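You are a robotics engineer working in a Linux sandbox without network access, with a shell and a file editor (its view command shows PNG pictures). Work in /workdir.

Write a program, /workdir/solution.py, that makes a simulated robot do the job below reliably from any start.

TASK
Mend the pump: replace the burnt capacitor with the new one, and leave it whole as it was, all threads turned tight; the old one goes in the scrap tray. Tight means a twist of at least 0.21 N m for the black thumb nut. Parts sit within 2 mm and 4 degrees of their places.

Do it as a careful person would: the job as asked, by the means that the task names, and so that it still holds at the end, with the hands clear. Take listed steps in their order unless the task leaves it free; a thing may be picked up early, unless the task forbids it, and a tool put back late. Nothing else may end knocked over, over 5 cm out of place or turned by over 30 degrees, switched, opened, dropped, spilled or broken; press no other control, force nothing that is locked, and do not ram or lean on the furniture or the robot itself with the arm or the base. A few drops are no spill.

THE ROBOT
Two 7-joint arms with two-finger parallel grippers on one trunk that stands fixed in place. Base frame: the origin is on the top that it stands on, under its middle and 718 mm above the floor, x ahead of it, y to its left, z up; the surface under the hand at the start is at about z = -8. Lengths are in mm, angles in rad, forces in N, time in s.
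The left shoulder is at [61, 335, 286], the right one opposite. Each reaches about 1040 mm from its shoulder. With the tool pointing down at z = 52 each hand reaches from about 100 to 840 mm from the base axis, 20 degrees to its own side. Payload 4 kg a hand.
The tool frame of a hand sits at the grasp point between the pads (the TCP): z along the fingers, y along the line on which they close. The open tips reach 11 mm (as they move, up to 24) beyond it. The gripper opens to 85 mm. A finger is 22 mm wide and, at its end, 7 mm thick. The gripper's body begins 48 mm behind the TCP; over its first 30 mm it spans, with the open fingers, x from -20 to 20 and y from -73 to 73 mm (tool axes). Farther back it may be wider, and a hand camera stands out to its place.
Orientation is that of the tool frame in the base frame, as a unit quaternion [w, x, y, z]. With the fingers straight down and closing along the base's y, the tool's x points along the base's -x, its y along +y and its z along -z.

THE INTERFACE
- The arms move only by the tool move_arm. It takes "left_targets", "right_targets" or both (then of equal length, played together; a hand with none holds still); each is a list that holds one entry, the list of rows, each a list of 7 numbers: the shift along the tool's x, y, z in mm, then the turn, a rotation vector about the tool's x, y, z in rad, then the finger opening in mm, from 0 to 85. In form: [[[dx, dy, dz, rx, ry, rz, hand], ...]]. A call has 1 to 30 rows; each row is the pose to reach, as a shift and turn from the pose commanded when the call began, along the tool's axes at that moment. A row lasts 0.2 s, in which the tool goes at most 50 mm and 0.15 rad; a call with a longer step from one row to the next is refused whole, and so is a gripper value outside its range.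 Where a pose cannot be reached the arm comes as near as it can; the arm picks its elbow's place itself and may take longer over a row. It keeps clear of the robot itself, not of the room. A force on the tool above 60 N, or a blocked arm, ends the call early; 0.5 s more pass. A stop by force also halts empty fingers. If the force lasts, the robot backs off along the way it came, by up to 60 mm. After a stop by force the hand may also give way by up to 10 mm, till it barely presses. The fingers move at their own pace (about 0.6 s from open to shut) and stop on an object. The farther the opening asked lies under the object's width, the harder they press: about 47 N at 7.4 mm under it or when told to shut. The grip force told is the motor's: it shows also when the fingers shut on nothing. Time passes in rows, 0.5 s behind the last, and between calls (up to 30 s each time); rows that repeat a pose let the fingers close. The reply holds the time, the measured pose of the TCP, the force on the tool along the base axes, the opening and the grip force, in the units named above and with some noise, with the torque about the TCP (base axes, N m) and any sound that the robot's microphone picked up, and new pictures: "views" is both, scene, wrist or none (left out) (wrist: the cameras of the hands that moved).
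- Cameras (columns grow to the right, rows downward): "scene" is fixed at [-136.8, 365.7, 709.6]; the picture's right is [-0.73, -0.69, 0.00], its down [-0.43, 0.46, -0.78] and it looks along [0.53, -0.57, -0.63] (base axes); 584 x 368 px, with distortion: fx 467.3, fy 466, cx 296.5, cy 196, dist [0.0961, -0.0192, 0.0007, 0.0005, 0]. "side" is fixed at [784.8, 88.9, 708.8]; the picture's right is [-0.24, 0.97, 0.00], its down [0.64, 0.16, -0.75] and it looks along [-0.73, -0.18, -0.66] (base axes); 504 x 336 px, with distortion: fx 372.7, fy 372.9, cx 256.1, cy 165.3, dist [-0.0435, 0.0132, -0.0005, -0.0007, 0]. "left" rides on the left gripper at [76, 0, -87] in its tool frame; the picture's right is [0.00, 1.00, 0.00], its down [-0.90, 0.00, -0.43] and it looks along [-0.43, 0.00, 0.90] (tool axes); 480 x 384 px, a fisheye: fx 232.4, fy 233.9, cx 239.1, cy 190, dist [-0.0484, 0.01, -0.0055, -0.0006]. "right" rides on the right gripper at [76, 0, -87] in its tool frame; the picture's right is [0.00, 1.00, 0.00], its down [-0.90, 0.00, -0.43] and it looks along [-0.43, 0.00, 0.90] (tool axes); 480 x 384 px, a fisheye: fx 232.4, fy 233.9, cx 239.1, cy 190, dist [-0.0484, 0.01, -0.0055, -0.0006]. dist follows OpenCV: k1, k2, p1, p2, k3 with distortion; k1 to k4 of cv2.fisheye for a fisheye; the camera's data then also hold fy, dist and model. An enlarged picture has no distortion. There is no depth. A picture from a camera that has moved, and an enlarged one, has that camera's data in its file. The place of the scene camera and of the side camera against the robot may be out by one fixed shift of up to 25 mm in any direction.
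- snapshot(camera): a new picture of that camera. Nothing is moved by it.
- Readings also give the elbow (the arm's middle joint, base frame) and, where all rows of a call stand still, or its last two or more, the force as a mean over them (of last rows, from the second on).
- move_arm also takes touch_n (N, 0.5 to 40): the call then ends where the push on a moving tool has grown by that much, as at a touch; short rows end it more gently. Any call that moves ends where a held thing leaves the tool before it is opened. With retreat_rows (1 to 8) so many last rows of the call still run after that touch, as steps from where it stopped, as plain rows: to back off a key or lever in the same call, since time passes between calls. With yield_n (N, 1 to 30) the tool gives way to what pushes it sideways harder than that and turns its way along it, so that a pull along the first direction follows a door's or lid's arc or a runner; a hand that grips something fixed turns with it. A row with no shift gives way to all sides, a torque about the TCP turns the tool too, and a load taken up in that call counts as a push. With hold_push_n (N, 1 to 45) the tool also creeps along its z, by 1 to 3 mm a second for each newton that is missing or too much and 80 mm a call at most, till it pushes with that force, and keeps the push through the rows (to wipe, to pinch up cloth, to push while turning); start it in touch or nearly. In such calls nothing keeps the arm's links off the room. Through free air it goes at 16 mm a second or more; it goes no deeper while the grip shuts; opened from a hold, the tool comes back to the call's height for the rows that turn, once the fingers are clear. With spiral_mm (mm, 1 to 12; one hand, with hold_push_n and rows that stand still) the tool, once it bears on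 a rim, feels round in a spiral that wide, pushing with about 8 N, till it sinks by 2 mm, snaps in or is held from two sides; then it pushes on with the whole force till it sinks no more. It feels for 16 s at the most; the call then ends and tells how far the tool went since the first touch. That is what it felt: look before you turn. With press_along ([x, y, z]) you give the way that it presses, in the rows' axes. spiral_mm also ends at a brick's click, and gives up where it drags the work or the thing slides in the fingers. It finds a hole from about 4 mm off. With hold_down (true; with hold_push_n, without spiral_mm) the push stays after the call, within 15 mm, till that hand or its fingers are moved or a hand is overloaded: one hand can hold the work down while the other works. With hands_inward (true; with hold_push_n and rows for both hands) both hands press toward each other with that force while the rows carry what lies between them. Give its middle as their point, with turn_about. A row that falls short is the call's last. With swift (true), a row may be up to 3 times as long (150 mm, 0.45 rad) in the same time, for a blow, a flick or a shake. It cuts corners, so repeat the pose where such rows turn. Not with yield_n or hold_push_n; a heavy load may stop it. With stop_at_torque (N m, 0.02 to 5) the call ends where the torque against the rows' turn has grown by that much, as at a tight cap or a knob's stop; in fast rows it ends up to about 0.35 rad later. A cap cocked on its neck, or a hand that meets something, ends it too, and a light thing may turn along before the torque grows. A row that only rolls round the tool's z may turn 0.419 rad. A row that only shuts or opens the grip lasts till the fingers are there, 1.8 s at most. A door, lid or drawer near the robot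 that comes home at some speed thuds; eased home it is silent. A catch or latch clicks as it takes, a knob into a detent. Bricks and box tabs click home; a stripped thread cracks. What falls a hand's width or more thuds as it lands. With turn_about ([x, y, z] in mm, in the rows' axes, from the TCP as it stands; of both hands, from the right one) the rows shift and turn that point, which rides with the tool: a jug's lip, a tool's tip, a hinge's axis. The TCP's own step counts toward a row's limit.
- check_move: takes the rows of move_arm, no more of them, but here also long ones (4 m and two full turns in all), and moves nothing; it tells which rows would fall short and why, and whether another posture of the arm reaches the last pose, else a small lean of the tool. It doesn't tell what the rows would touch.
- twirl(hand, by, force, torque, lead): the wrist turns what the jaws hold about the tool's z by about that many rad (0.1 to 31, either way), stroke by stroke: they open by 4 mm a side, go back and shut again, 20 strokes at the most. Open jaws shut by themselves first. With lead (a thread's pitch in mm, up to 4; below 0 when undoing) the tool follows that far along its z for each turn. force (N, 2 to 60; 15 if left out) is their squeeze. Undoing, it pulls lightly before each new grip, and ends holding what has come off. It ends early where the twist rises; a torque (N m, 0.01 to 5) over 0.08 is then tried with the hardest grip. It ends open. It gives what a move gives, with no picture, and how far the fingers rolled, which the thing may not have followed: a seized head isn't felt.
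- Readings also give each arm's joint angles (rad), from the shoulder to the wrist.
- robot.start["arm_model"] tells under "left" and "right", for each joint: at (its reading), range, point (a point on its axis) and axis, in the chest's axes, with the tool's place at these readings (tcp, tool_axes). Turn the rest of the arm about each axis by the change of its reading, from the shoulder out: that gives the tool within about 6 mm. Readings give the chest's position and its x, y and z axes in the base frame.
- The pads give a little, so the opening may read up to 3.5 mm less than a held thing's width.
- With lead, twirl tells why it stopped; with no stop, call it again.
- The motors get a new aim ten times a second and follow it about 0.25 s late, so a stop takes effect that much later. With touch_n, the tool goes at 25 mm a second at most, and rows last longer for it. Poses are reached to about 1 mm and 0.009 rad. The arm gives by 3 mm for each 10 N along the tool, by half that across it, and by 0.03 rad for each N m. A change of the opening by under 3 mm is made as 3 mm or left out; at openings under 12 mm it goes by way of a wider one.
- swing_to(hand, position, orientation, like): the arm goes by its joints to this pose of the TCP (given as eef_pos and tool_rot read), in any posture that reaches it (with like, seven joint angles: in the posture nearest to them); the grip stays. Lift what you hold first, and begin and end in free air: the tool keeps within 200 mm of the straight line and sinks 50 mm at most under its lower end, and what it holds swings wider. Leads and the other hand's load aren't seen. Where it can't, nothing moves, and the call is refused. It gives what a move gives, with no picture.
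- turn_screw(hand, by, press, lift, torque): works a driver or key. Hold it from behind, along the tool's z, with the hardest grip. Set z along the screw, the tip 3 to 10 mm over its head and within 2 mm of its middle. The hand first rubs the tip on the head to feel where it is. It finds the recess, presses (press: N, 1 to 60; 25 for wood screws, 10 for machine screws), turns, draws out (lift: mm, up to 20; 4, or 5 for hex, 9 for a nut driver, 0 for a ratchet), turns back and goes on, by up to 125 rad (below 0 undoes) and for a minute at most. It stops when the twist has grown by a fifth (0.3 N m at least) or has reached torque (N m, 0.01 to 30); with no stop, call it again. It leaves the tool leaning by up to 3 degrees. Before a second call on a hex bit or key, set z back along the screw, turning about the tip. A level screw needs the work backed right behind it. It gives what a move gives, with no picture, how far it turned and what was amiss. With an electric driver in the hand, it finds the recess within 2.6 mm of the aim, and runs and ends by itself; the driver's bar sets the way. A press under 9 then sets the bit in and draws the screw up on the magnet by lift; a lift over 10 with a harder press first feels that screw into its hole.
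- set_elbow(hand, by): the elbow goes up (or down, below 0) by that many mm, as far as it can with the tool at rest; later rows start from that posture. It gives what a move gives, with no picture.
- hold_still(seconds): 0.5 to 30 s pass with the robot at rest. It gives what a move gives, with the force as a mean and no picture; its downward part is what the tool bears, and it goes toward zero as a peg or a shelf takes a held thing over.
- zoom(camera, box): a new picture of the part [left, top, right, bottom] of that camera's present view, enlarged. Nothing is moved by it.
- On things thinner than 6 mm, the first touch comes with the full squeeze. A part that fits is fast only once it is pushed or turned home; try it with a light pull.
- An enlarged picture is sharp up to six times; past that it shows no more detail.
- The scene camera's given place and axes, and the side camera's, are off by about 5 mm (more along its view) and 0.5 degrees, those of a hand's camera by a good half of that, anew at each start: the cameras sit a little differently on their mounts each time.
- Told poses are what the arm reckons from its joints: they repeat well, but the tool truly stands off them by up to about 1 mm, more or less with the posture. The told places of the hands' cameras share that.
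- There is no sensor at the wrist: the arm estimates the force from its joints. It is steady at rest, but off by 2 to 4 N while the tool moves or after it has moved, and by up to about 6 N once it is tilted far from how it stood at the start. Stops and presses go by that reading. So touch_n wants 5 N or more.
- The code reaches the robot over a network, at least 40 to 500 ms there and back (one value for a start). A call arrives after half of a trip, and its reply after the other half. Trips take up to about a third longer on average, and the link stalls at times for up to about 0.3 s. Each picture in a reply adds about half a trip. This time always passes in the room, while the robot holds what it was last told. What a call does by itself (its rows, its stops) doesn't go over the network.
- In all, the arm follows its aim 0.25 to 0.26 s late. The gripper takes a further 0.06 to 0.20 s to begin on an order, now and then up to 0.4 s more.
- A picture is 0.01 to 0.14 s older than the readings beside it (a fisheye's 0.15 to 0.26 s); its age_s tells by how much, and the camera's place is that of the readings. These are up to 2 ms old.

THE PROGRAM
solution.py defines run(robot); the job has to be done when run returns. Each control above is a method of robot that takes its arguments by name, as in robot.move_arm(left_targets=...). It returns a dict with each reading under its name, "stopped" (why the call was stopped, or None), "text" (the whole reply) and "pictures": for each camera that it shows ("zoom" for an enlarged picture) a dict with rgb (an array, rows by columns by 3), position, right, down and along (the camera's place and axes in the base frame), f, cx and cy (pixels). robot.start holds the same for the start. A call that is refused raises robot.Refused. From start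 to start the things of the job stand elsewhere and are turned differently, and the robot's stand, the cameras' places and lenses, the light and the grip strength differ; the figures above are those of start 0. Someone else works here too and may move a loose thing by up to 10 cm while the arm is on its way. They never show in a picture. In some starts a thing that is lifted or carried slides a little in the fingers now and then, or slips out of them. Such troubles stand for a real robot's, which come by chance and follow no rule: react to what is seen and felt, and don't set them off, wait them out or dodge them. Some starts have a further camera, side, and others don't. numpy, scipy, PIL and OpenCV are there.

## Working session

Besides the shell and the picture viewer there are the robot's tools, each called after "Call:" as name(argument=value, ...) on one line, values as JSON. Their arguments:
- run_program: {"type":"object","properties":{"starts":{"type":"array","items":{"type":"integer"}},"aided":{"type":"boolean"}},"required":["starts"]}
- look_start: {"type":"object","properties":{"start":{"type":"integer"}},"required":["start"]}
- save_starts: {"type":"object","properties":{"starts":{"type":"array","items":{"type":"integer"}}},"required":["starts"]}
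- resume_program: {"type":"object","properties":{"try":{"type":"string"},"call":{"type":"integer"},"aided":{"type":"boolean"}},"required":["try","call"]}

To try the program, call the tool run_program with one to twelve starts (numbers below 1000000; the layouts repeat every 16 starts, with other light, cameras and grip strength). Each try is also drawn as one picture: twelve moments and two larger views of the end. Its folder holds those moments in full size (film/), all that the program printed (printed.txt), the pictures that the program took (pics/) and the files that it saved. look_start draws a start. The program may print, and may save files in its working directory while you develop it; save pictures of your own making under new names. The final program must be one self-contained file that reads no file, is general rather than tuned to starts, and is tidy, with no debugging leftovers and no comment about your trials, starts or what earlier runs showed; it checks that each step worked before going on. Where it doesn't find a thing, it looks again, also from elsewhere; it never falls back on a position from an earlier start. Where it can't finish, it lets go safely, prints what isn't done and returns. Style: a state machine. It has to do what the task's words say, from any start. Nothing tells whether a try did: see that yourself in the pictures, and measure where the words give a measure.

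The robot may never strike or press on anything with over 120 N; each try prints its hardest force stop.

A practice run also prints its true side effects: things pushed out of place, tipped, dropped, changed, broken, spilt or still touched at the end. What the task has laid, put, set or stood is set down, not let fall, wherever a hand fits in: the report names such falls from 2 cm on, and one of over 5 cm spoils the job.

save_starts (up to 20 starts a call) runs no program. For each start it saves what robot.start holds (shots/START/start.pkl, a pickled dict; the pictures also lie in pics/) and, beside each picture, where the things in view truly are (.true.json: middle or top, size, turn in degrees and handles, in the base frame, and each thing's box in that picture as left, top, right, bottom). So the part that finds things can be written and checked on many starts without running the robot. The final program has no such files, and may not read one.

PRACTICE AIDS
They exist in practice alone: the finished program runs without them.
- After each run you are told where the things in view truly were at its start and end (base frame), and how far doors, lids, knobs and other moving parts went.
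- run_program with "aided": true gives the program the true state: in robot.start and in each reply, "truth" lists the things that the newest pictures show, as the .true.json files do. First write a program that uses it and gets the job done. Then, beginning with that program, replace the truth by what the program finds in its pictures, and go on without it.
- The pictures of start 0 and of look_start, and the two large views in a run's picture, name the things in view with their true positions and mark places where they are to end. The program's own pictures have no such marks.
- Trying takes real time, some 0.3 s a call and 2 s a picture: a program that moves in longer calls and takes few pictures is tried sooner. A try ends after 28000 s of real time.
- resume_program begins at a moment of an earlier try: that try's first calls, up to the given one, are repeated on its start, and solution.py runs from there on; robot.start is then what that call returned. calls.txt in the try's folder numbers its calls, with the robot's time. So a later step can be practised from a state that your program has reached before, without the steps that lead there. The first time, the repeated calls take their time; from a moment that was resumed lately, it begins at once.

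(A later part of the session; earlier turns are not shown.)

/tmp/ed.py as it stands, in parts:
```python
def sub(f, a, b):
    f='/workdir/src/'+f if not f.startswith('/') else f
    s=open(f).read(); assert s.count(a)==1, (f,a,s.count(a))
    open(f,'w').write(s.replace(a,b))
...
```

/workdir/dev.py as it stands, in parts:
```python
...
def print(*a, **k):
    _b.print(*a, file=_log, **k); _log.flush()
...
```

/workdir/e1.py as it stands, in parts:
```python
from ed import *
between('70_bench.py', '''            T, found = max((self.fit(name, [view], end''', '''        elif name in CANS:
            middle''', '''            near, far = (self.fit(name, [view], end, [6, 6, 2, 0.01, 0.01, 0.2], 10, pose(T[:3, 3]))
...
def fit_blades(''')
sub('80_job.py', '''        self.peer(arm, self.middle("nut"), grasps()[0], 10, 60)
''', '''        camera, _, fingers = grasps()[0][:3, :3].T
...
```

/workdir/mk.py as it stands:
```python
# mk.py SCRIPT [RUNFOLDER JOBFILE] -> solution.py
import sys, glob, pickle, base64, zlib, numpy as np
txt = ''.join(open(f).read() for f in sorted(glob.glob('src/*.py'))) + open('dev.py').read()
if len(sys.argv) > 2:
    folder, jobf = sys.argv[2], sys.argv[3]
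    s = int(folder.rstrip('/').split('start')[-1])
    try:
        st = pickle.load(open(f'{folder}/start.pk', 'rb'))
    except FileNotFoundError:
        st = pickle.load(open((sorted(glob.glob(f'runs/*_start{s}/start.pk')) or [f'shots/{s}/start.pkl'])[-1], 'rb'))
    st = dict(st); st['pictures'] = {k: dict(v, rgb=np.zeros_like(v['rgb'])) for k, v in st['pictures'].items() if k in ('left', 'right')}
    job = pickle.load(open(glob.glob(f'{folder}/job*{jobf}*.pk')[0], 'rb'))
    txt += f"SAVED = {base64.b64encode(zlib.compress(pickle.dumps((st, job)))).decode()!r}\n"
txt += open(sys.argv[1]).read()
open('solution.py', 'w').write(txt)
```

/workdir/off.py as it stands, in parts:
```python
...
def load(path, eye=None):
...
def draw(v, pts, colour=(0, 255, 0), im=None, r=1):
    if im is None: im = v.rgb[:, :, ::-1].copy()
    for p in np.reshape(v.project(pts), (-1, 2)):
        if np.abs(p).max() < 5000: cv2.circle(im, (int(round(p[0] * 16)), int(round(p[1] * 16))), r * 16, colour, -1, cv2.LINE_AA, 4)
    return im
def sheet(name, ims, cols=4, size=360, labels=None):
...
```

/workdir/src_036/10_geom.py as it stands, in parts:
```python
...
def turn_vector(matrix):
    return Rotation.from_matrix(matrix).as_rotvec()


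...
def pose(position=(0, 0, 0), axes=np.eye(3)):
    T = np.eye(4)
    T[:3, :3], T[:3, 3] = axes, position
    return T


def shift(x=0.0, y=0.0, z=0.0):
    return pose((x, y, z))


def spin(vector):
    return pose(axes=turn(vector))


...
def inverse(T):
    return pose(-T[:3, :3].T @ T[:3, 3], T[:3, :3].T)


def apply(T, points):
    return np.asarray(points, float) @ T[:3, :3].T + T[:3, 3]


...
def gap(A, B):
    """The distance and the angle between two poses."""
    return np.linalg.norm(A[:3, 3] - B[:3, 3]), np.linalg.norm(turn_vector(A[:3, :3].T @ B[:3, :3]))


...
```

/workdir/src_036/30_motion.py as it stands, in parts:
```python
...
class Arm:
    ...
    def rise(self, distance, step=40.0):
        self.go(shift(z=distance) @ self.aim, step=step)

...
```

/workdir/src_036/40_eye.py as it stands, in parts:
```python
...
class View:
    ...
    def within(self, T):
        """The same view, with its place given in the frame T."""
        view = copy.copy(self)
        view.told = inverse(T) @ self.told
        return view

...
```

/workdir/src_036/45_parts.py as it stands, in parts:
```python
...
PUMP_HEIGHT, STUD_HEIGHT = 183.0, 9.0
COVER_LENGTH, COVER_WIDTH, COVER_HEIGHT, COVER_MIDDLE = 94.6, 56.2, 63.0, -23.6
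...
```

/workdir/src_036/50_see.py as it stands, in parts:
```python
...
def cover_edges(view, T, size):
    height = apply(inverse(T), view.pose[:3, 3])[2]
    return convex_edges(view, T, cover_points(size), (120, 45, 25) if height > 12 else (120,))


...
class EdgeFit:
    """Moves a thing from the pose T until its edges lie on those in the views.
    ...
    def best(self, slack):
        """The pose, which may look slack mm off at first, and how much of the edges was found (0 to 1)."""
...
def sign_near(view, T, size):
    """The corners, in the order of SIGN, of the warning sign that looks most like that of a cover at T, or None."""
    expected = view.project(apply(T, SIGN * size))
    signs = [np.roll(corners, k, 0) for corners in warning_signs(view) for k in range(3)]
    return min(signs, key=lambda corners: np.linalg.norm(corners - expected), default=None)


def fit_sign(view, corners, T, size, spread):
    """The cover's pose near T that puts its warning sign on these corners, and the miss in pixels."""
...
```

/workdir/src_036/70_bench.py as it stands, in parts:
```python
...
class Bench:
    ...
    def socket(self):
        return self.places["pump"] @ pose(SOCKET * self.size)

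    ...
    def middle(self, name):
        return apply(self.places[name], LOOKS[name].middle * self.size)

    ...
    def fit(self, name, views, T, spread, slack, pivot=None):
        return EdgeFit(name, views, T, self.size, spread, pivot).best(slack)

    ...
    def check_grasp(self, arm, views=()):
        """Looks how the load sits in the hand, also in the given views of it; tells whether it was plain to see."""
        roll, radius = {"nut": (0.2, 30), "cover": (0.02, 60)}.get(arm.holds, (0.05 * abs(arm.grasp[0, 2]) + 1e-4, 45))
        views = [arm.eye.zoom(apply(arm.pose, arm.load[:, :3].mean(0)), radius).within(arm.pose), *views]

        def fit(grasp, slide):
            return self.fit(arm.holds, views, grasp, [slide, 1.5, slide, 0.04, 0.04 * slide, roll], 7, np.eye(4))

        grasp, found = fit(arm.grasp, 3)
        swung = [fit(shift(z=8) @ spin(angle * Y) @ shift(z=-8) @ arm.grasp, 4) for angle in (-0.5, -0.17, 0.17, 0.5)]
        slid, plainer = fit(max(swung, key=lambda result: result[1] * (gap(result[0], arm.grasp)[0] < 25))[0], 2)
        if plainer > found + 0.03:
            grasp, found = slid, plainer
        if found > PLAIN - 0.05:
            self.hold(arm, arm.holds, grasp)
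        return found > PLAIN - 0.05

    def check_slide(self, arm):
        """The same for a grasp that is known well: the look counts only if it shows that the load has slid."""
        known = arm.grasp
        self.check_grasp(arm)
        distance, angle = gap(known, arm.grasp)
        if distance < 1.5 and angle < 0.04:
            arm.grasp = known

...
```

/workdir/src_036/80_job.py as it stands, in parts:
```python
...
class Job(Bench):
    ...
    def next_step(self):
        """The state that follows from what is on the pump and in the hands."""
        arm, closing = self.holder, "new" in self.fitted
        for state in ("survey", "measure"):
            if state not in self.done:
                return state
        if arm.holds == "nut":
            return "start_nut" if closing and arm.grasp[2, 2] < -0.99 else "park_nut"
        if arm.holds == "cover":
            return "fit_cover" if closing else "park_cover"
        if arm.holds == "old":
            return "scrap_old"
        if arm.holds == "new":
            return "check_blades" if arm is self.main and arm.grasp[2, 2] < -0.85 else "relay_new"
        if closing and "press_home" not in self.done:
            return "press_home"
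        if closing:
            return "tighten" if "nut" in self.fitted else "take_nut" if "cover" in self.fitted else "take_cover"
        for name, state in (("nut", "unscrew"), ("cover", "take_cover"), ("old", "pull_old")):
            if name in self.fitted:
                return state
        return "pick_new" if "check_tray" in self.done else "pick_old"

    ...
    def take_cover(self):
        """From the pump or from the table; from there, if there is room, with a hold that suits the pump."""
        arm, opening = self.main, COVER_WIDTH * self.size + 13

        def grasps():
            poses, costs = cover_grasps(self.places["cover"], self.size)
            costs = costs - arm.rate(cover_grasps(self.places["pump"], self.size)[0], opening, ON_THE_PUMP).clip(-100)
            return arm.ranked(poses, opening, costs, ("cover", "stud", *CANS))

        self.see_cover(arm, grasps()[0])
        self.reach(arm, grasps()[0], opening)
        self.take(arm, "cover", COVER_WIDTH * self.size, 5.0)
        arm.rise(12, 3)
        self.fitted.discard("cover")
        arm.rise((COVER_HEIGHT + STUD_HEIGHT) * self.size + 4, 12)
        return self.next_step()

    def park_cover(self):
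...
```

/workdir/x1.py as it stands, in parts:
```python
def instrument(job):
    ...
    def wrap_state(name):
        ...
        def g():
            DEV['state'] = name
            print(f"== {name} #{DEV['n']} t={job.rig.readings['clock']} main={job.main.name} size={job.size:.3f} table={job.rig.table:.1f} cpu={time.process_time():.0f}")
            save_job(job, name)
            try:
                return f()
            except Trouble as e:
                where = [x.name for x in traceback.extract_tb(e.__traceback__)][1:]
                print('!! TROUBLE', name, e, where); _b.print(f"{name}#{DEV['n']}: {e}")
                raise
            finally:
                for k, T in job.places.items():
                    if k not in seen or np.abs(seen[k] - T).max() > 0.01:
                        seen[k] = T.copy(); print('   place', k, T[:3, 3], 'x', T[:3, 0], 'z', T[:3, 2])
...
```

```bash
cd /workdir && cat ed.py && cat > /tmp/e.py <<'EOF'
from ed import *
sub('80_job.py','''        for name, state in (("nut", "unscrew"), ("cover", "take_cover"), ("old", "pull_old")):
            if name in self.fitted:
                return state
''','''        for name, fitted, loose in (("nut", "unscrew", "take_nut"), ("cover", "take_cover", "take_cover"),
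                                    ("old", "pull_old", "pick_old")):
            if self.middle(name)[2] > self.socket[2, 3]:
                return fitted if name in self.fitted else loose
''')
EOF
PYTHONPATH=. python3 /tmp/e.py; grep -h "fit cover" runs/037_*/log.txt | awk '{print $5}' | tr '\n' ' '; cat src/50_see.py | sed -n 1,140p; S=500 python3 mont.py m 2 runs/037_start98/v125*.png $(ls runs/037_start98/v*fit_cover*.png | sed -n 2p)
```

```text
def sub(f, a, b):
    f='/workdir/src/'+f if not f.startswith('/') else f
    s=open(f).read(); assert s.count(a)==1, (f,a,s.count(a))
    open(f,'w').write(s.replace(a,b))
def between(f, a, b, new):
    f='/workdir/src/'+f if not f.startswith('/') else f
    s=open(f).read(); assert s.count(a)==1, (f,a,s.count(a))
    i=s.index(a); j=s.index(b,i) if b else len(s)
    open(f,'w').write(s[:i]+new+s[j:])
0.66 0.28 0.66 0.66 0.29 0.68 0.69 0.25 0.75 0.68 0.32 0.76 0.75 0.28 0.72 0.72 0.32 0.72 0.67 0.26 0.67 0.73 0.32 0.67 0.60 0.32 0.60 0.60 0.60 0.62 0.60 0.27 0.62 0.61 0.58 0.59 0.72 0.29 0.72 0.77 0.71 0.72 0.60 0.29 0.61 0.60 0.60 0.61 0.37 0.32 0.37 0.37 0.35 0.68 0.39 0.33 0.37 0.36 0.37 0.36 0.73 0.72 0.33 0.69 0.69 0.33 0.69 0.57 0.31 0.58 0.57 0.57 0.57 

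# ---------------------------------------------------------------- reading pictures

def sample(image, pixels):
    """The picture's values at the pixels, NaN outside it."""
    places = np.reshape(np.float32(pixels), (-1, *np.shape(pixels)[-2:]))
    return cv2.remap(image, places, None, cv2.INTER_LINEAR, borderValue=np.nan).reshape(np.shape(pixels)[:-1])


def shades(view, blur=1.0):
    return np.moveaxis(cv2.GaussianBlur(view.rgb.astype(np.float32), (0, 0), blur), -1, 0)


def lightness(view, blur=1.0):
    return np.log(shades(view, blur).mean(0) + 8)


def darkness(view):
    return -lightness(view)


def whiteness(view):
    return np.log(shades(view, 0.8).min(0) + 40)


def yellowness(view):
    r, g, b = shades(view)
    return 2 * (np.minimum(r, g) - b) / (np.maximum(r, g) + 20)


def redness(view):
    r, g, b = shades(view, 0.8)
    return 2.5 * (r - g) / (r + g + b + 30)


def brownness(view):
    r, g, b = shades(view, 0.8)
    return 4 * np.minimum(r - b, 2 * (g - b)) / (r + g + b + 30)


def sharpness(view):
    energy = ndimage.gaussian_laplace(whiteness(view), 1.0) ** 2
    return 4 * cv2.GaussianBlur(energy / (energy + 3e-4), (0, 0), 8)


def outlines(mask, least):
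    """The outer outlines of the mask's patches that cover at least so many pixels."""
    found = cv2.findContours(mask.astype(np.uint8), cv2.RETR_LIST, cv2.CHAIN_APPROX_SIMPLE)[0]
    return [outline for outline in found if -cv2.contourArea(outline, oriented=True) >= least]


def steps(image, starts, normals, reach, signed=True):
    """Along each normal, the offset and size of the picture's steepest fall (or rise) within reach (pixels)."""
    offsets = np.arange(-reach - 1.0, reach + 1.1, 0.5)
    profile = sample(image, starts[:, None] + offsets[:, None] * normals[:, None])
    fall = np.nan_to_num(profile[:, :-2] - profile[:, 2:])
    fall = fall if signed else np.abs(fall)
    best = fall[:, 1:-1].argmax(1) + 1
    before, peak, after = (fall[np.arange(len(fall)), best + k] for k in (-1, 0, 1))
    fine = np.clip(0.5 * (after - before) / np.maximum(2 * peak - before - after, 1e-6), -1, 1)
    return offsets[best + 1] + 0.5 * fine, peak


def warning_signs(view):
    """The corners (pixels) of each yellow warning triangle."""
    yellow, (red, _, blue) = yellowness(view), shades(view)
    signs = []
    for outline in (outline for level in (0.66, 0.44, 0.9, 0.28) for outline in outlines(yellow > level, 300)):
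        hull = cv2.convexHull(outline)
        corners = cv2.approxPolyDP(hull, 0.06 * cv2.arcLength(hull, True), True)[:, 0].astype(float)
        if len(corners) != 3 or any(np.linalg.norm((sign - corners).mean(0)) < 8 for sign in signs):
            continue
        area = np.linalg.det(corners[1:] - corners[0]) / 2
        if not 0.8 < cv2.contourArea(outline) / abs(area) < 1.35:
            continue
        corners = corners[::int(np.sign(area))]
        for reach in (5, 2):
            sides = []
            for a, b in zip(corners, np.roll(corners, -1, 0)):
                along = a + np.linspace(0.12, 0.88, 30)[:, None] * (b - a)
                normal = np.tile(unit(b - a)[::-1] * [1, -1], (30, 1))
                edge = along + steps(-blue / np.maximum(red, 1), along, normal, reach)[0][:, None] * normal
                dx, dy, x, y = cv2.fitLine(edge.astype(np.float32), cv2.DIST_HUBER, 0.4, 0.01, 0.001).ravel()
                sides.append([dy, -dx, y * dx - x * dy])
            corners = np.cross(np.roll(sides, 1, 0), sides)
            corners = corners[:, :2] / corners[:, 2:]
        signs.append(corners)
    return signs


def silhouette(view, T, points, count=90):
    """Points of a convex body that lie evenly along its outline in the picture, and the outward normals there."""
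    pixels = view.project(apply(T, points))
    hull = cv2.convexHull(pixels.astype(np.float32), returnPoints=False).ravel()
    ahead = np.roll(hull, -1)
    edges = pixels[ahead] - pixels[hull]
    lengths = np.linalg.norm(edges, axis=1) + 1e-9
    ends = np.cumsum(lengths)
    marks = (np.arange(count) + 0.5) / count * ends[-1]
    k = np.searchsorted(ends, marks)
    rest = ((ends[k] - marks) / lengths[k])[:, None]
    return points[hull[k]] * rest + points[ahead[k]] * (1 - rest), unit(edges[k])[:, ::-1] * [1, -1]


def edge_scores(slopes, pixels, normals, signed=True):
    """How plainly (up to 1) the picture has edges with these normals at these pixels, as a mean over the last axis."""
    dx, dy = (np.nan_to_num(sample(slope, pixels)) for slope in slopes)
    across, along = -dx * normals[:, 0] - dy * normals[:, 1], dy * normals[:, 0] - dx * normals[:, 1]
    plain = (np.maximum(across, 0) if signed else np.abs(across)) - 0.5 * np.abs(along)
    return (np.maximum(plain, 0) / (np.abs(plain) + 0.03)).mean(-1)


def convex_edges(view, T, parts, counts):
    return map(np.vstack, zip(*(silhouette(view, T, part, count) for part, count in zip(parts, counts))))


def board_edges(view, T, size, slots=True):
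    parts = [size * oblong(BOARD, BOARD_LENGTH, BOARD_WIDTH), *slot_points(size) * slots]
    points, normals = convex_edges(view, T, parts, (90, 90, 90))
    return points, np.r_[normals[:90], -normals[90:]]


def can_edges(view, T, size):
    body, height = can_points(size), apply(inverse(T), view.pose[:3, 3])[2]
    ends = [body[:40]] * int(height < -5) + [body[-40:]] * int(height > CAN_LENGTH * size + 5)
    return convex_edges(view, T, [body, *ends], (90, 40))


def cover_edges(view, T, size):
    height = apply(inverse(T), view.pose[:3, 3])[2]
    return convex_edges(view, T, cover_points(size), (120, 45, 25) if height > 12 else (120,))


def nut_edges(view, T, size):
    """Both ends of the near teeth; from the side also their ridges, else the whole face that is turned to the camera."""
    camera = apply(inverse(T), view.pose[:3, 3])
    if camera[2] > NUT_HEIGHT / 2:
        height, depth, rings = NUT_HEIGHT, -NUT_TEETH[2], [size * ring(NUT_BORE / 2, NUT_HEIGHT)]
    else:
```

View /workdir/view/m.png

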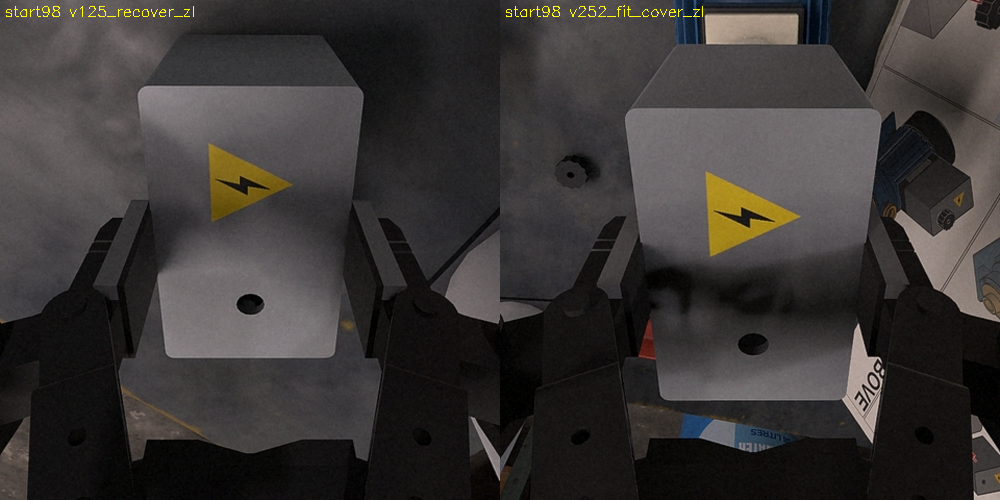

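```bash
cd /workdir && sed -n 140,300p src/50_see.py; cat src/40_eye.py | sed -n 1,70p; grep -n "holds\|grasp" dev.py
```

```text
    else:
        height, depth, rings = NUT_HEIGHT - NUT_TEETH[2], NUT_TEETH[2], [size * ring(radius) for radius in NUT_COLLAR]
    slant = abs(unit(camera - height * Z)[2])
    corners = size * np.stack([ring(NUT_TEETH[0], height, 24)[::2], ring(NUT_TEETH[1], height, 24)[1::2]], 1).reshape(-1, 3)
    sides = np.repeat(np.roll(corners, -1, 0) - corners, 3, 0)
    face = np.repeat(corners, 3, 0) + sides * np.tile([0.22, 0.5, 0.78], 24)[:, None]
    near = (np.cross(sides, Z) * unit(camera - face)).sum(1) > 0.5
    shown = near | (slant > 0.2)
    tips = corners[::2][(corners[::2, :2] @ unit(camera[:2]) > 5) & (slant < 0.6)]
    ridges = np.linspace(tips, tips + depth * size * Z, 20)[2:-2].reshape(-1, 3)
    points = np.r_[face[shown], face[near] + depth * size * Z, ridges]
    sides = np.r_[sides[shown], sides[near], np.broadcast_to(Z, ridges.shape)]
    normals = unit(view.project(apply(T, points + 0.1 * sides)) - view.project(apply(T, points)))[:, ::-1] * [1, -1]
    return map(np.vstack, zip((points, normals), *(silhouette(view, T, part, 30) for part in rings if slant > 0.2)))


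# For each thing: its edges in a view (points, and normals in the picture), the quality in which they show, and
# whether the normals always point to the darker side.
EDGES = {
    "socket": (board_edges, whiteness, True),
    "board": (functools.partial(board_edges, slots=False), whiteness, True),
    "cover": (cover_edges, whiteness, False),
    "nut": (nut_edges, lambda view: 1.5 * lightness(view, 1.3), False),
    "new": (can_edges, whiteness, False),
    "old": (can_edges, lightness, False),
}


class EdgeFit:
    """Moves a thing from the pose T until its edges lie on those in the views.

    spread says how far it may be off along and about the axes of the pivot, or else its own."""

    def __init__(self, name, views, T, size, spread, pivot=None):
        self.edges, quality, self.signed = EDGES[name]
        self.views, self.size, self.spread = views, size, np.array(spread, float)
        self.pivot = T if pivot is None else pivot
        self.offset = inverse(self.pivot) @ T
        self.cameras, self.images = [view.pose for view in views], [quality(view) for view in views]
        self.slopes = [np.gradient(cv2.GaussianBlur(image, (0, 0), 1.2))[::-1] for image in self.images]
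        self.scales = [view.focal[0] / np.linalg.norm((T - view.pose)[:3, 3]) for view in views]

    def pose(self, x):
        return nudged(self.pivot, x[:6] * self.spread) @ self.offset

    def pixels(self, x, k, points):
        """Each view but the first may also be out of place by a millimetre or two."""
        play = 1.5 * x[3 + 3 * k:6 + 3 * k] * bool(k)
        return self.views[k].project(apply(self.pose(x), points) + play, self.cameras[k])

    def matches(self, x, k, reach, slack):
        """The edge points in view k, their normals, where they belong and how surely."""
        points, normals = self.edges(self.views[k], self.pose(x), self.size)
        pixels = self.pixels(x, k, points)
        if reach:
            offsets, falls = steps(self.images[k], pixels, normals, reach, self.signed)
            return points, normals, pixels + offsets[:, None] * normals, np.clip(falls / 0.05, 0, 1)
        slack *= self.scales[k]
        shifts = np.mgrid[-slack:slack:2, -slack:slack:2].reshape(2, -1).T
        scores = edge_scores(self.slopes[k], pixels + shifts[:, None], normals, self.signed)
        return points, normals, pixels + shifts[scores.argmax()], np.ones(len(points))

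    def settle(self, start, slack):
        x = np.r_[start, np.zeros(3 * len(self.views) - 3)]
        for reach in (None, 8, 5, 3, 2, 2):
            points, *rest = zip(*(self.matches(x, k, reach, slack) for k in range(len(self.views))))
            normals, wanted, weights = map(np.concatenate, rest)

            def misses(x):
                return ((np.vstack([self.pixels(x, *each) for each in enumerate(points)]) - wanted) * normals).sum(1)

            J = (np.array([misses(x + d) for d in np.eye(len(x)) * 1e-4]) - misses(x)).T * 1e4
            for _ in range(4):
                miss = misses(x)
                w = 0.1 * weights / (1 + (miss / (0.3 * reach)) ** 2) if reach else 0.1 * weights
                x = x - np.linalg.solve(J.T @ (J * w[:, None]) + np.eye(len(x)), J.T @ (w * miss) + x * bool(reach))
        return float(np.mean(np.exp(-misses(x) ** 2) * weights)), tuple(x[:6])

    def best(self, slack):
        """The pose, which may look slack mm off at first, and how much of the edges was found (0 to 1)."""
        found, x = self.settle(np.zeros(6), slack)
        starts = qmc.Halton(6, scramble=False)
        for count, width in ((30, 1.7), (12, 0.8), (8, 0.3)):
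            found, x = max((found, x), *(self.settle(x + width * (2 * start - 1), slack) for start in starts.random(count)))
        return self.pose(np.array(x)), found


def sign_near(view, T, size):
    """The corners, in the order of SIGN, of the warning sign that looks most like that of a cover at T, or None."""
    expected = view.project(apply(T, SIGN * size))
    signs = [np.roll(corners, k, 0) for corners in warning_signs(view) for k in range(3)]
    return min(signs, key=lambda corners: np.linalg.norm(corners - expected), default=None)


def fit_sign(view, corners, T, size, spread):
    """The cover's pose near T that puts its warning sign on these corners, and the miss in pixels."""
    def misses(x):
        return np.r_[(view.project(apply(nudged(T, x * spread), SIGN * size)) - corners).ravel(), 0.4 * x]

    step = least_squares(misses, np.zeros(6)).x
    return nudged(T, step * spread), np.linalg.norm(misses(step))


def level_cover(view, height, size, doubt):
    """The pose of a cover in view that stands upright with its top near this height, or None."""
    slopes = np.gradient(lightness(view, 2.5))[::-1]
    top = size * oblong(COVER_MIDDLE * X, COVER_LENGTH, COVER_WIDTH)
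    best, cover = 0.2, None
    for corners in (np.roll(corners, k, 0) for corners in warning_signs(view) for k in range(3)):
        places = view.at_height(corners, height)
        T = upright(places.mean(0), bearing(places[1] - places[2])) @ pose(-SIGN.mean(0) * size)
        T, miss = fit_sign(view, corners, T, size, np.array([30, 30, doubt, 0.004, 0.004, 0.5]))
        points, normals = silhouette(view, T, top)
        score = edge_scores(slopes, view.project(apply(T, points)), normals, signed=False)
        if miss < 3 and score > best:
            best, cover = score, T
    return cover


def calibrate(eye, sights, cover, size):
    """Finds the camera's true mount, the cover's pose and its size from (view, sign corners) pairs.

    The arm's own errors shift a whole picture, so the sign's shape counts for more than its place."""
    scales = np.array([3, 3, 3, 0.005, 0.005, 0.005])

    def misses(x):
        eye.correction = x[5:] * scales
        sign = apply(upright(x[:3], x[3]), SIGN * x[4])
        off = np.array([view.project(sign) - corners for view, corners in sights])
        common = off.mean(1, keepdims=True)
        return np.r_[(off - common).ravel() / 0.3, common.ravel() / 1.5, x[5:], (x[4] - size) / 0.02]

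    x = least_squares(misses, np.r_[cover[:3, 3], bearing(cover[:3, 0]), size, np.zeros(6)], loss="soft_l1").x
    return upright(x[:3], x[3]), x[4], np.median(np.abs(misses(x)))


def shows_collar(view, nut, size):
    points, normals = silhouette(view, nut, size * ring(NUT_COLLAR[0]))
    return edge_scores(np.gradient(lightness(view, 1.3))[::-1], view.project(apply(nut, points)), normals, False) > 0.3


def fit_blades(views, T, size):
    """The capacitor's pose, rolled so that its blades lie on edges, and how plain those are (0 to 1).

    The blades mirror their surroundings, so an edge counts whichever side of it is the brighter."""
    rolls, shifts = np.radians(np.arange(-90, 90)), np.mgrid[-3:3.1:0.75, -3:3.1:0.75].reshape(2, -1).T
    scores = np.zeros(len(rolls))
    for view in views:
        body = EdgeFit("new", [view], T, size, [2, 2, 2, 0.01, 0.01, 1e-4]).best(3)[0]
        slopes = np.gradient(lightness(view, 1.0))[::-1]
        for i, roll in enumerate(rolls):
            rolled = body @ spin(roll * Z)
            points, normals = convex_edges(view, rolled, blade_points(size), (40, 40))
            scores[i] += edge_scores(slopes, view.project(apply(rolled, points)) + shifts[:, None], normals, False).max()
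    scores = ndimage.gaussian_filter1d(scores / len(views), 1.0, mode="wrap")
    return T @ spin(rolls[scores.argmax()] * Z), scores.max()

# ---------------------------------------------------------------- cameras

class View:
    """A picture of a hand camera. Its pose is the told one, put right by the eye's calibration."""

    def __init__(self, picture, eye):
        self.rgb, self.eye, self.tool = picture["rgb"], eye, eye.arm.pose
        self.told = frame(picture["position"], picture["along"], picture["right"])
        self.focal = np.array([picture["f"], picture.get("fy", picture["f"])])
        self.centre = np.array([picture["cx"], picture["cy"]])
        self.bend = picture["dist"] if picture.get("model") == "fisheye" else None

    @property
    def pose(self):
        return nudged(self.told, self.eye.correction)

    def within(self, T):
        """The same view, with its place given in the frame T."""
        view = copy.copy(self)
        view.told = inverse(T) @ self.told
        return view

    def nearest_first(self, *poses):
        return sorted(poses, key=lambda T: gap(T, self.pose)[0])

    def project(self, points, camera=None):
        p = apply(inverse(self.pose if camera is None else camera), points)
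        if self.bend is None:
            return self.centre + self.focal * p[..., :2] / np.maximum(p[..., 2:], 1e-3)
        off = np.hypot(p[..., :1], p[..., 1:2]) + 1e-9
        angle = np.minimum(np.arctan2(off, p[..., 2:]), 1.4)
        return self.centre + self.focal * p[..., :2] / off * angle * np.polyval([*self.bend[::-1], 1], angle ** 2)

    def rays(self, pixels):
        p = (np.asarray(pixels, float) - self.centre) / self.focal
        if self.bend is not None:
            bent = angle = np.linalg.norm(p, axis=-1, keepdims=True) + 1e-9
            for _ in range(6):
                angle = bent / np.polyval([*self.bend[::-1], 1], angle ** 2)
            p = p / bent * np.tan(angle)
        return unit(np.concatenate([p, np.ones_like(p[..., :1])], -1)) @ self.pose[:3, :3].T

    def at_height(self, pixels, z):
        rays, origin = self.rays(pixels), self.pose[:3, 3]
        return origin + rays * (z - origin[2]) / rays[..., 2:]


class Eye:
    def __init__(self, arm, picture):
        self.arm, self.correction = arm, np.zeros(6)
        self.first = View(picture, self)
        self.mount = inverse(arm.pose) @ self.first.told

    def look(self):
        return View(self.arm.rig.call("snapshot", camera=self.arm.name)["pictures"][self.arm.name], self)

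    def zoom(self, point, radius):
        """An enlarged picture of the ball of that radius round the point."""
        camera = nudged(self.arm.pose @ self.mount, self.correction)
        middle = self.first.project(point, camera)
        half = np.clip(self.first.focal[0] * radius / np.linalg.norm(point - camera[:3, 3]), 25, 130)
        size = np.array(self.first.rgb.shape[1::-1])
        middle = np.clip(middle, half, size - half)
        box = [int(round(v)) for v in (*(middle - half), *(middle + half))]
        return View(self.arm.rig.call("zoom", camera=self.arm.name, box=box)["pictures"]["zoom"], self)

37:    d.update(hand=a.name, correction=v.eye.correction.copy(), mount=v.eye.mount, width=a.width, joints=a.joints, holds=a.holds, grasp=a.grasp,
38:             other_tool=a.other.pose, other_joints=a.other.joints, other_width=a.other.width, other_holds=a.other.holds, other_grasp=a.other.grasp,
56:             main=job.main.name, state=state, more={k: getattr(job, k) for k in ('fitted', 'done', 'failures', 'misses')}, arms=[(a.opening, a.holds, a.grasp, a.held_width, a.load, a.aim, a.eye.correction) for a in job.rig.arms])
70:        a.opening, a.holds, a.grasp, a.held_width, a.load, a.aim, a.eye.correction = v
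```

```bash
cd /workdir && cat > t/c9.py <<'EOF'
import sys; sys.path.insert(0,'/workdir')
from off import *
v=load('runs/037_start98/v125_recover_zl.png'); w=v.within(v.tool)
ims=[]
for dz,sp in ((0,[3,1.5,3,.04,.12,.02]),(12,[3,1.5,3,.04,.12,.02]),(15,[5,3,5,.1,.2,.05]),(20,[3,1.5,3,.04,.12,.02])):
    T,f=EdgeFit('cover',[w],shift(z=dz)@v.grasp,v.size,sp,np.eye(4)).best(7)
    print(dz,f,(T-v.grasp)[:3,3],np.degrees(turn_vector((inverse(v.grasp)@T)[:3,:3])))
    p,n=cover_edges(w,T,v.size); ims.append(draw(w,apply(T,p)))
c=sign_near(w,v.grasp,v.size)
T,m=fit_sign(w,c,v.grasp,v.size,np.array([10,1.5,10,.04,.15,.02])); print(m,(T-v.grasp)[:3,3],np.degrees(turn_vector((inverse(v.grasp)@T)[:3,:3])))
sheet('a',ims[:2],2,600)
EOF
python3 t/c9.py
```

```text
0 0.38647250115853354 [ 3.63  0.54 14.63] [ 0.05  1.34 -0.41]
12 0.7094773939330564 [ 0.17 -0.31 18.13] [ 0.09 -0.18 -0.19]
15 0.7112342865513327 [ 0.14 -0.31 18.19] [ 0.03 -0.19 -0.21]
20 0.738394595130978 [ 0.13 -0.29 18.22] [-0.01 -0.24 -0.21]
0.7046105850865417 [ 0.49 -0.12 17.24] [ 0.7   0.32 -0.13]
```

View /workdir/view/a.png

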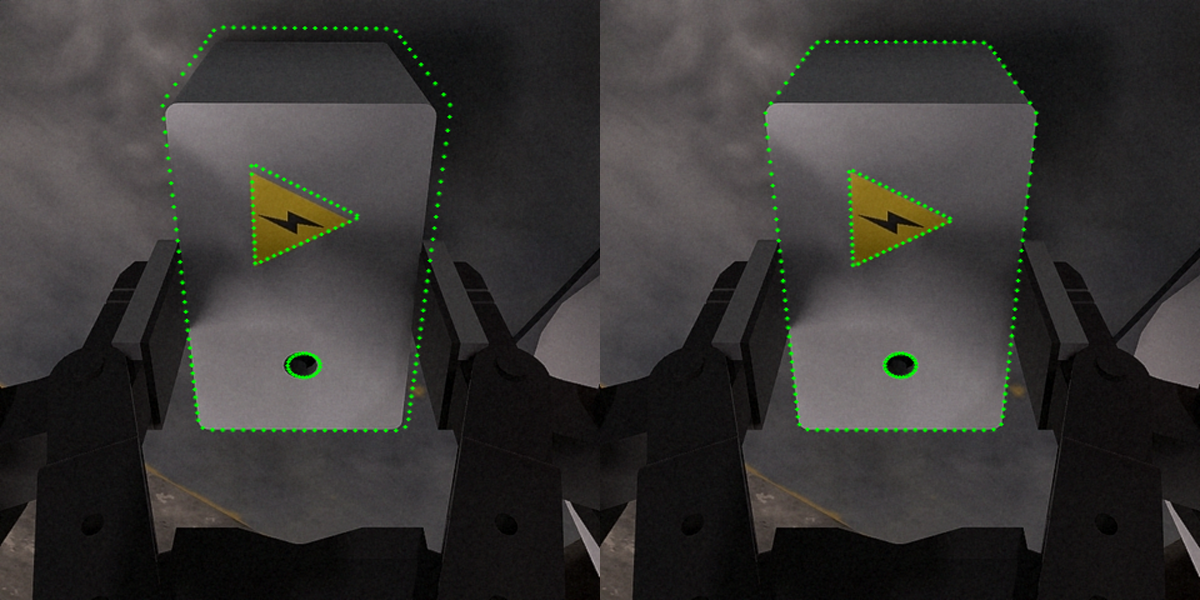

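```bash
cd /workdir && cat > /tmp/e.py <<'EOF'
from ed import *
sub('70_bench.py','''        swung = [fit(shift(z=8) @ spin(angle * Y) @ shift(z=-8) @ arm.grasp, 4) for angle in (-0.5, -0.17, 0.17, 0.5)]
        slid, plainer = fit(max(swung, key=lambda result: result[1] * (gap(result[0], arm.grasp)[0] < 25))[0], 2)
''','''        swings = [shift(z=8) @ spin(angle * Y) @ shift(z=-8) for angle in (-0.5, -0.17, 0.17, 0.5)]
        others = [fit(move @ arm.grasp, 4) for move in (*swings, pose(-12 * arm.pose[2, :3]))]
        slid, plainer = fit(max(others, key=lambda result: result[1] * (gap(result[0], arm.grasp)[0] < 25))[0], 2)
''')
sub('80_job.py','''        arm.rise((COVER_HEIGHT + STUD_HEIGHT) * self.size + 4, 12)
''','''        arm.rise((COVER_HEIGHT + STUD_HEIGHT) * self.size + 4, 12)
        self.check_slide(arm)
''')
EOF
PYTHONPATH=. python3 /tmp/e.py; for d in runs/0[12]*_start* runs/03*_start*; do [ -f $d/log.txt ] && grep -q "== survey" $d/log.txt && echo "$(basename $d): $(grep '!! TROUBLE' $d/log.txt | sed -E "s/!! TROUBLE //; s/ \[.*//; s/the (left|right) (hand|arm)//; s/ the / /g" | uniq | head -4 | tr '\n' ';') $(grep '^==' $d/log.txt | tail -1 | cut -d' ' -f2)"; done | grep -v ":  finish" | cut -c1-210
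```

```text
013_start16: pick_new new is not where it was; give_up
013_start17: unscrew cover is not where it was;recover cover is not where it was;unscrew cover is not where it was;unscrew  finds no room there; give_up
013_start18: start_nut nut does not find stud; give_up
013_start19: plug_in new does not go in;fit_cover cover does not go in; give_up
013_start20: pick_new new is not where it was;pick_new  finds no room there; give_up
013_start21: unscrew cover is not where it was; finish
013_start22: unscrew cover is not where it was;recover cover is not where it was; give_up
013_start23: unscrew cover is not where it was;recover cover is not where it was; give_up
013_start24: survey pump is nowhere to be seen; give_up
013_start25: fit_cover cover is not where it was; finish
013_start26: pull_old  has no free way; give_up
015_start28: hand_over capacitor's blades are not to be seen;relay_new  finds no room there; give_up
015_start29: plug_in new does not go in; finish
015_start30: fit_cover cover does not sit on pump; finish
015_start31: plug_in new does not go in; finish
015_start33: plug_in new does not go in; give_up
015_start36: measure  stopped on its way: out of reach;measure  has no free way; give_up
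015_start38: plug_in new does not go in; finish
015_start40: fit_cover cover meets something on its way down;tighten nut is not down on cover; finish
020_start33: pick_new  finds no room there;take_nut  finds no room there; finish
020_start36: pick_new new slipped out of ;start_nut nut slipped out of ; finish
020_start48: hand_over new slipped out of ; finish
022_start50: take_cover  has no proper hold of cover;take_cover cover is not where it was; finish
022_start51: hand_over new capacitor is not to be seen in helping hand;recover something is in way of new;press_home new capacitor does not go home;fit_cover cover does not go in; finish
022_start54: pick_new new slipped out of ; finish
022_start56: pick_new  has no free way;take_cover  finds no room there;take_cover  has no proper hold of cover;take_cover cover is not where it was; finish
022_start57: plug_in new does not go in; finish
023_start68: survey pump is nowhere to be seen;unscrew  stopped short: stopped in row 1 (left hand): arm was blocked (arm near robot's body); commanded pose is now measured one;pull_old  finds no room there;pul
023_start71: park_nut nut slipped out of ;recover nut is not where it was;take_nut  finds no room there; give_up
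023_start72: scrap_old tray is not where it was;recover tray is not where it was;recover  finds no room there;scrap_old tray is not where it was; give_up
025_start100: relay_new new slipped out of ;start_nut nut slipped out of ; finish
025_start104: take_cover  has no proper hold of cover;take_cover cover is not where it was; finish
025_start75: take_cover cover slipped out of ; finish
025_start76: park_nut nut slipped out of ;fit_cover pump is not where it was;fit_cover cover meets something on its way down; finish
025_start80: take_cover  has no proper hold of cover;take_cover cover is not where it was;take_cover  finds no room there; give_up
025_start88: hand_over new slipped out of ;recover new is not where it was; give_up
031_start116: pick_new  finds no room there;pick_new new is not where it was; give_up
031_start81: plug_in new capacitor has rolled in fingers; finish
031_start82: take_cover  met something on its way in;take_cover cover is not where it was; finish
031_start87: plug_in new capacitor has rolled in fingers; finish
031_start90: tighten nut is not to be seen on stud; give_up
031_start91: fit_cover cover does not go in; finish
037_start102: start_nut nut slipped out of ;park_nut nut slipped out of ; finish
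037_start95: take_cover cover slipped out of ;pull_old  finds no room there; give_up
037_start98: park_nut nut slipped out of ;park_cover something is in way of cover; finish
```

```bash
cd /workdir && export OMP_NUM_THREADS=1 && python3 t/dry.py 3 4 | cut -c1-200 && python3 mk.py go.py
```

```text
3 1 left {'r': 8, 'l': 8} 292 9s nut [ 273. -103.] cover [303. -37.] press [-7. 13.] z[-0.3 -0.8 -0.5] meet [410.  45. 199.]
4 1 left {'r': 8, 'l': 8} 395 15s nut [177.  -6.] cover [ 49. 547.] press [ -6. -16.] z[ 0.4  0.9 -0.4] RELAY right 64 to [158. 151.   1.] meet [118.  27. 217.]
```

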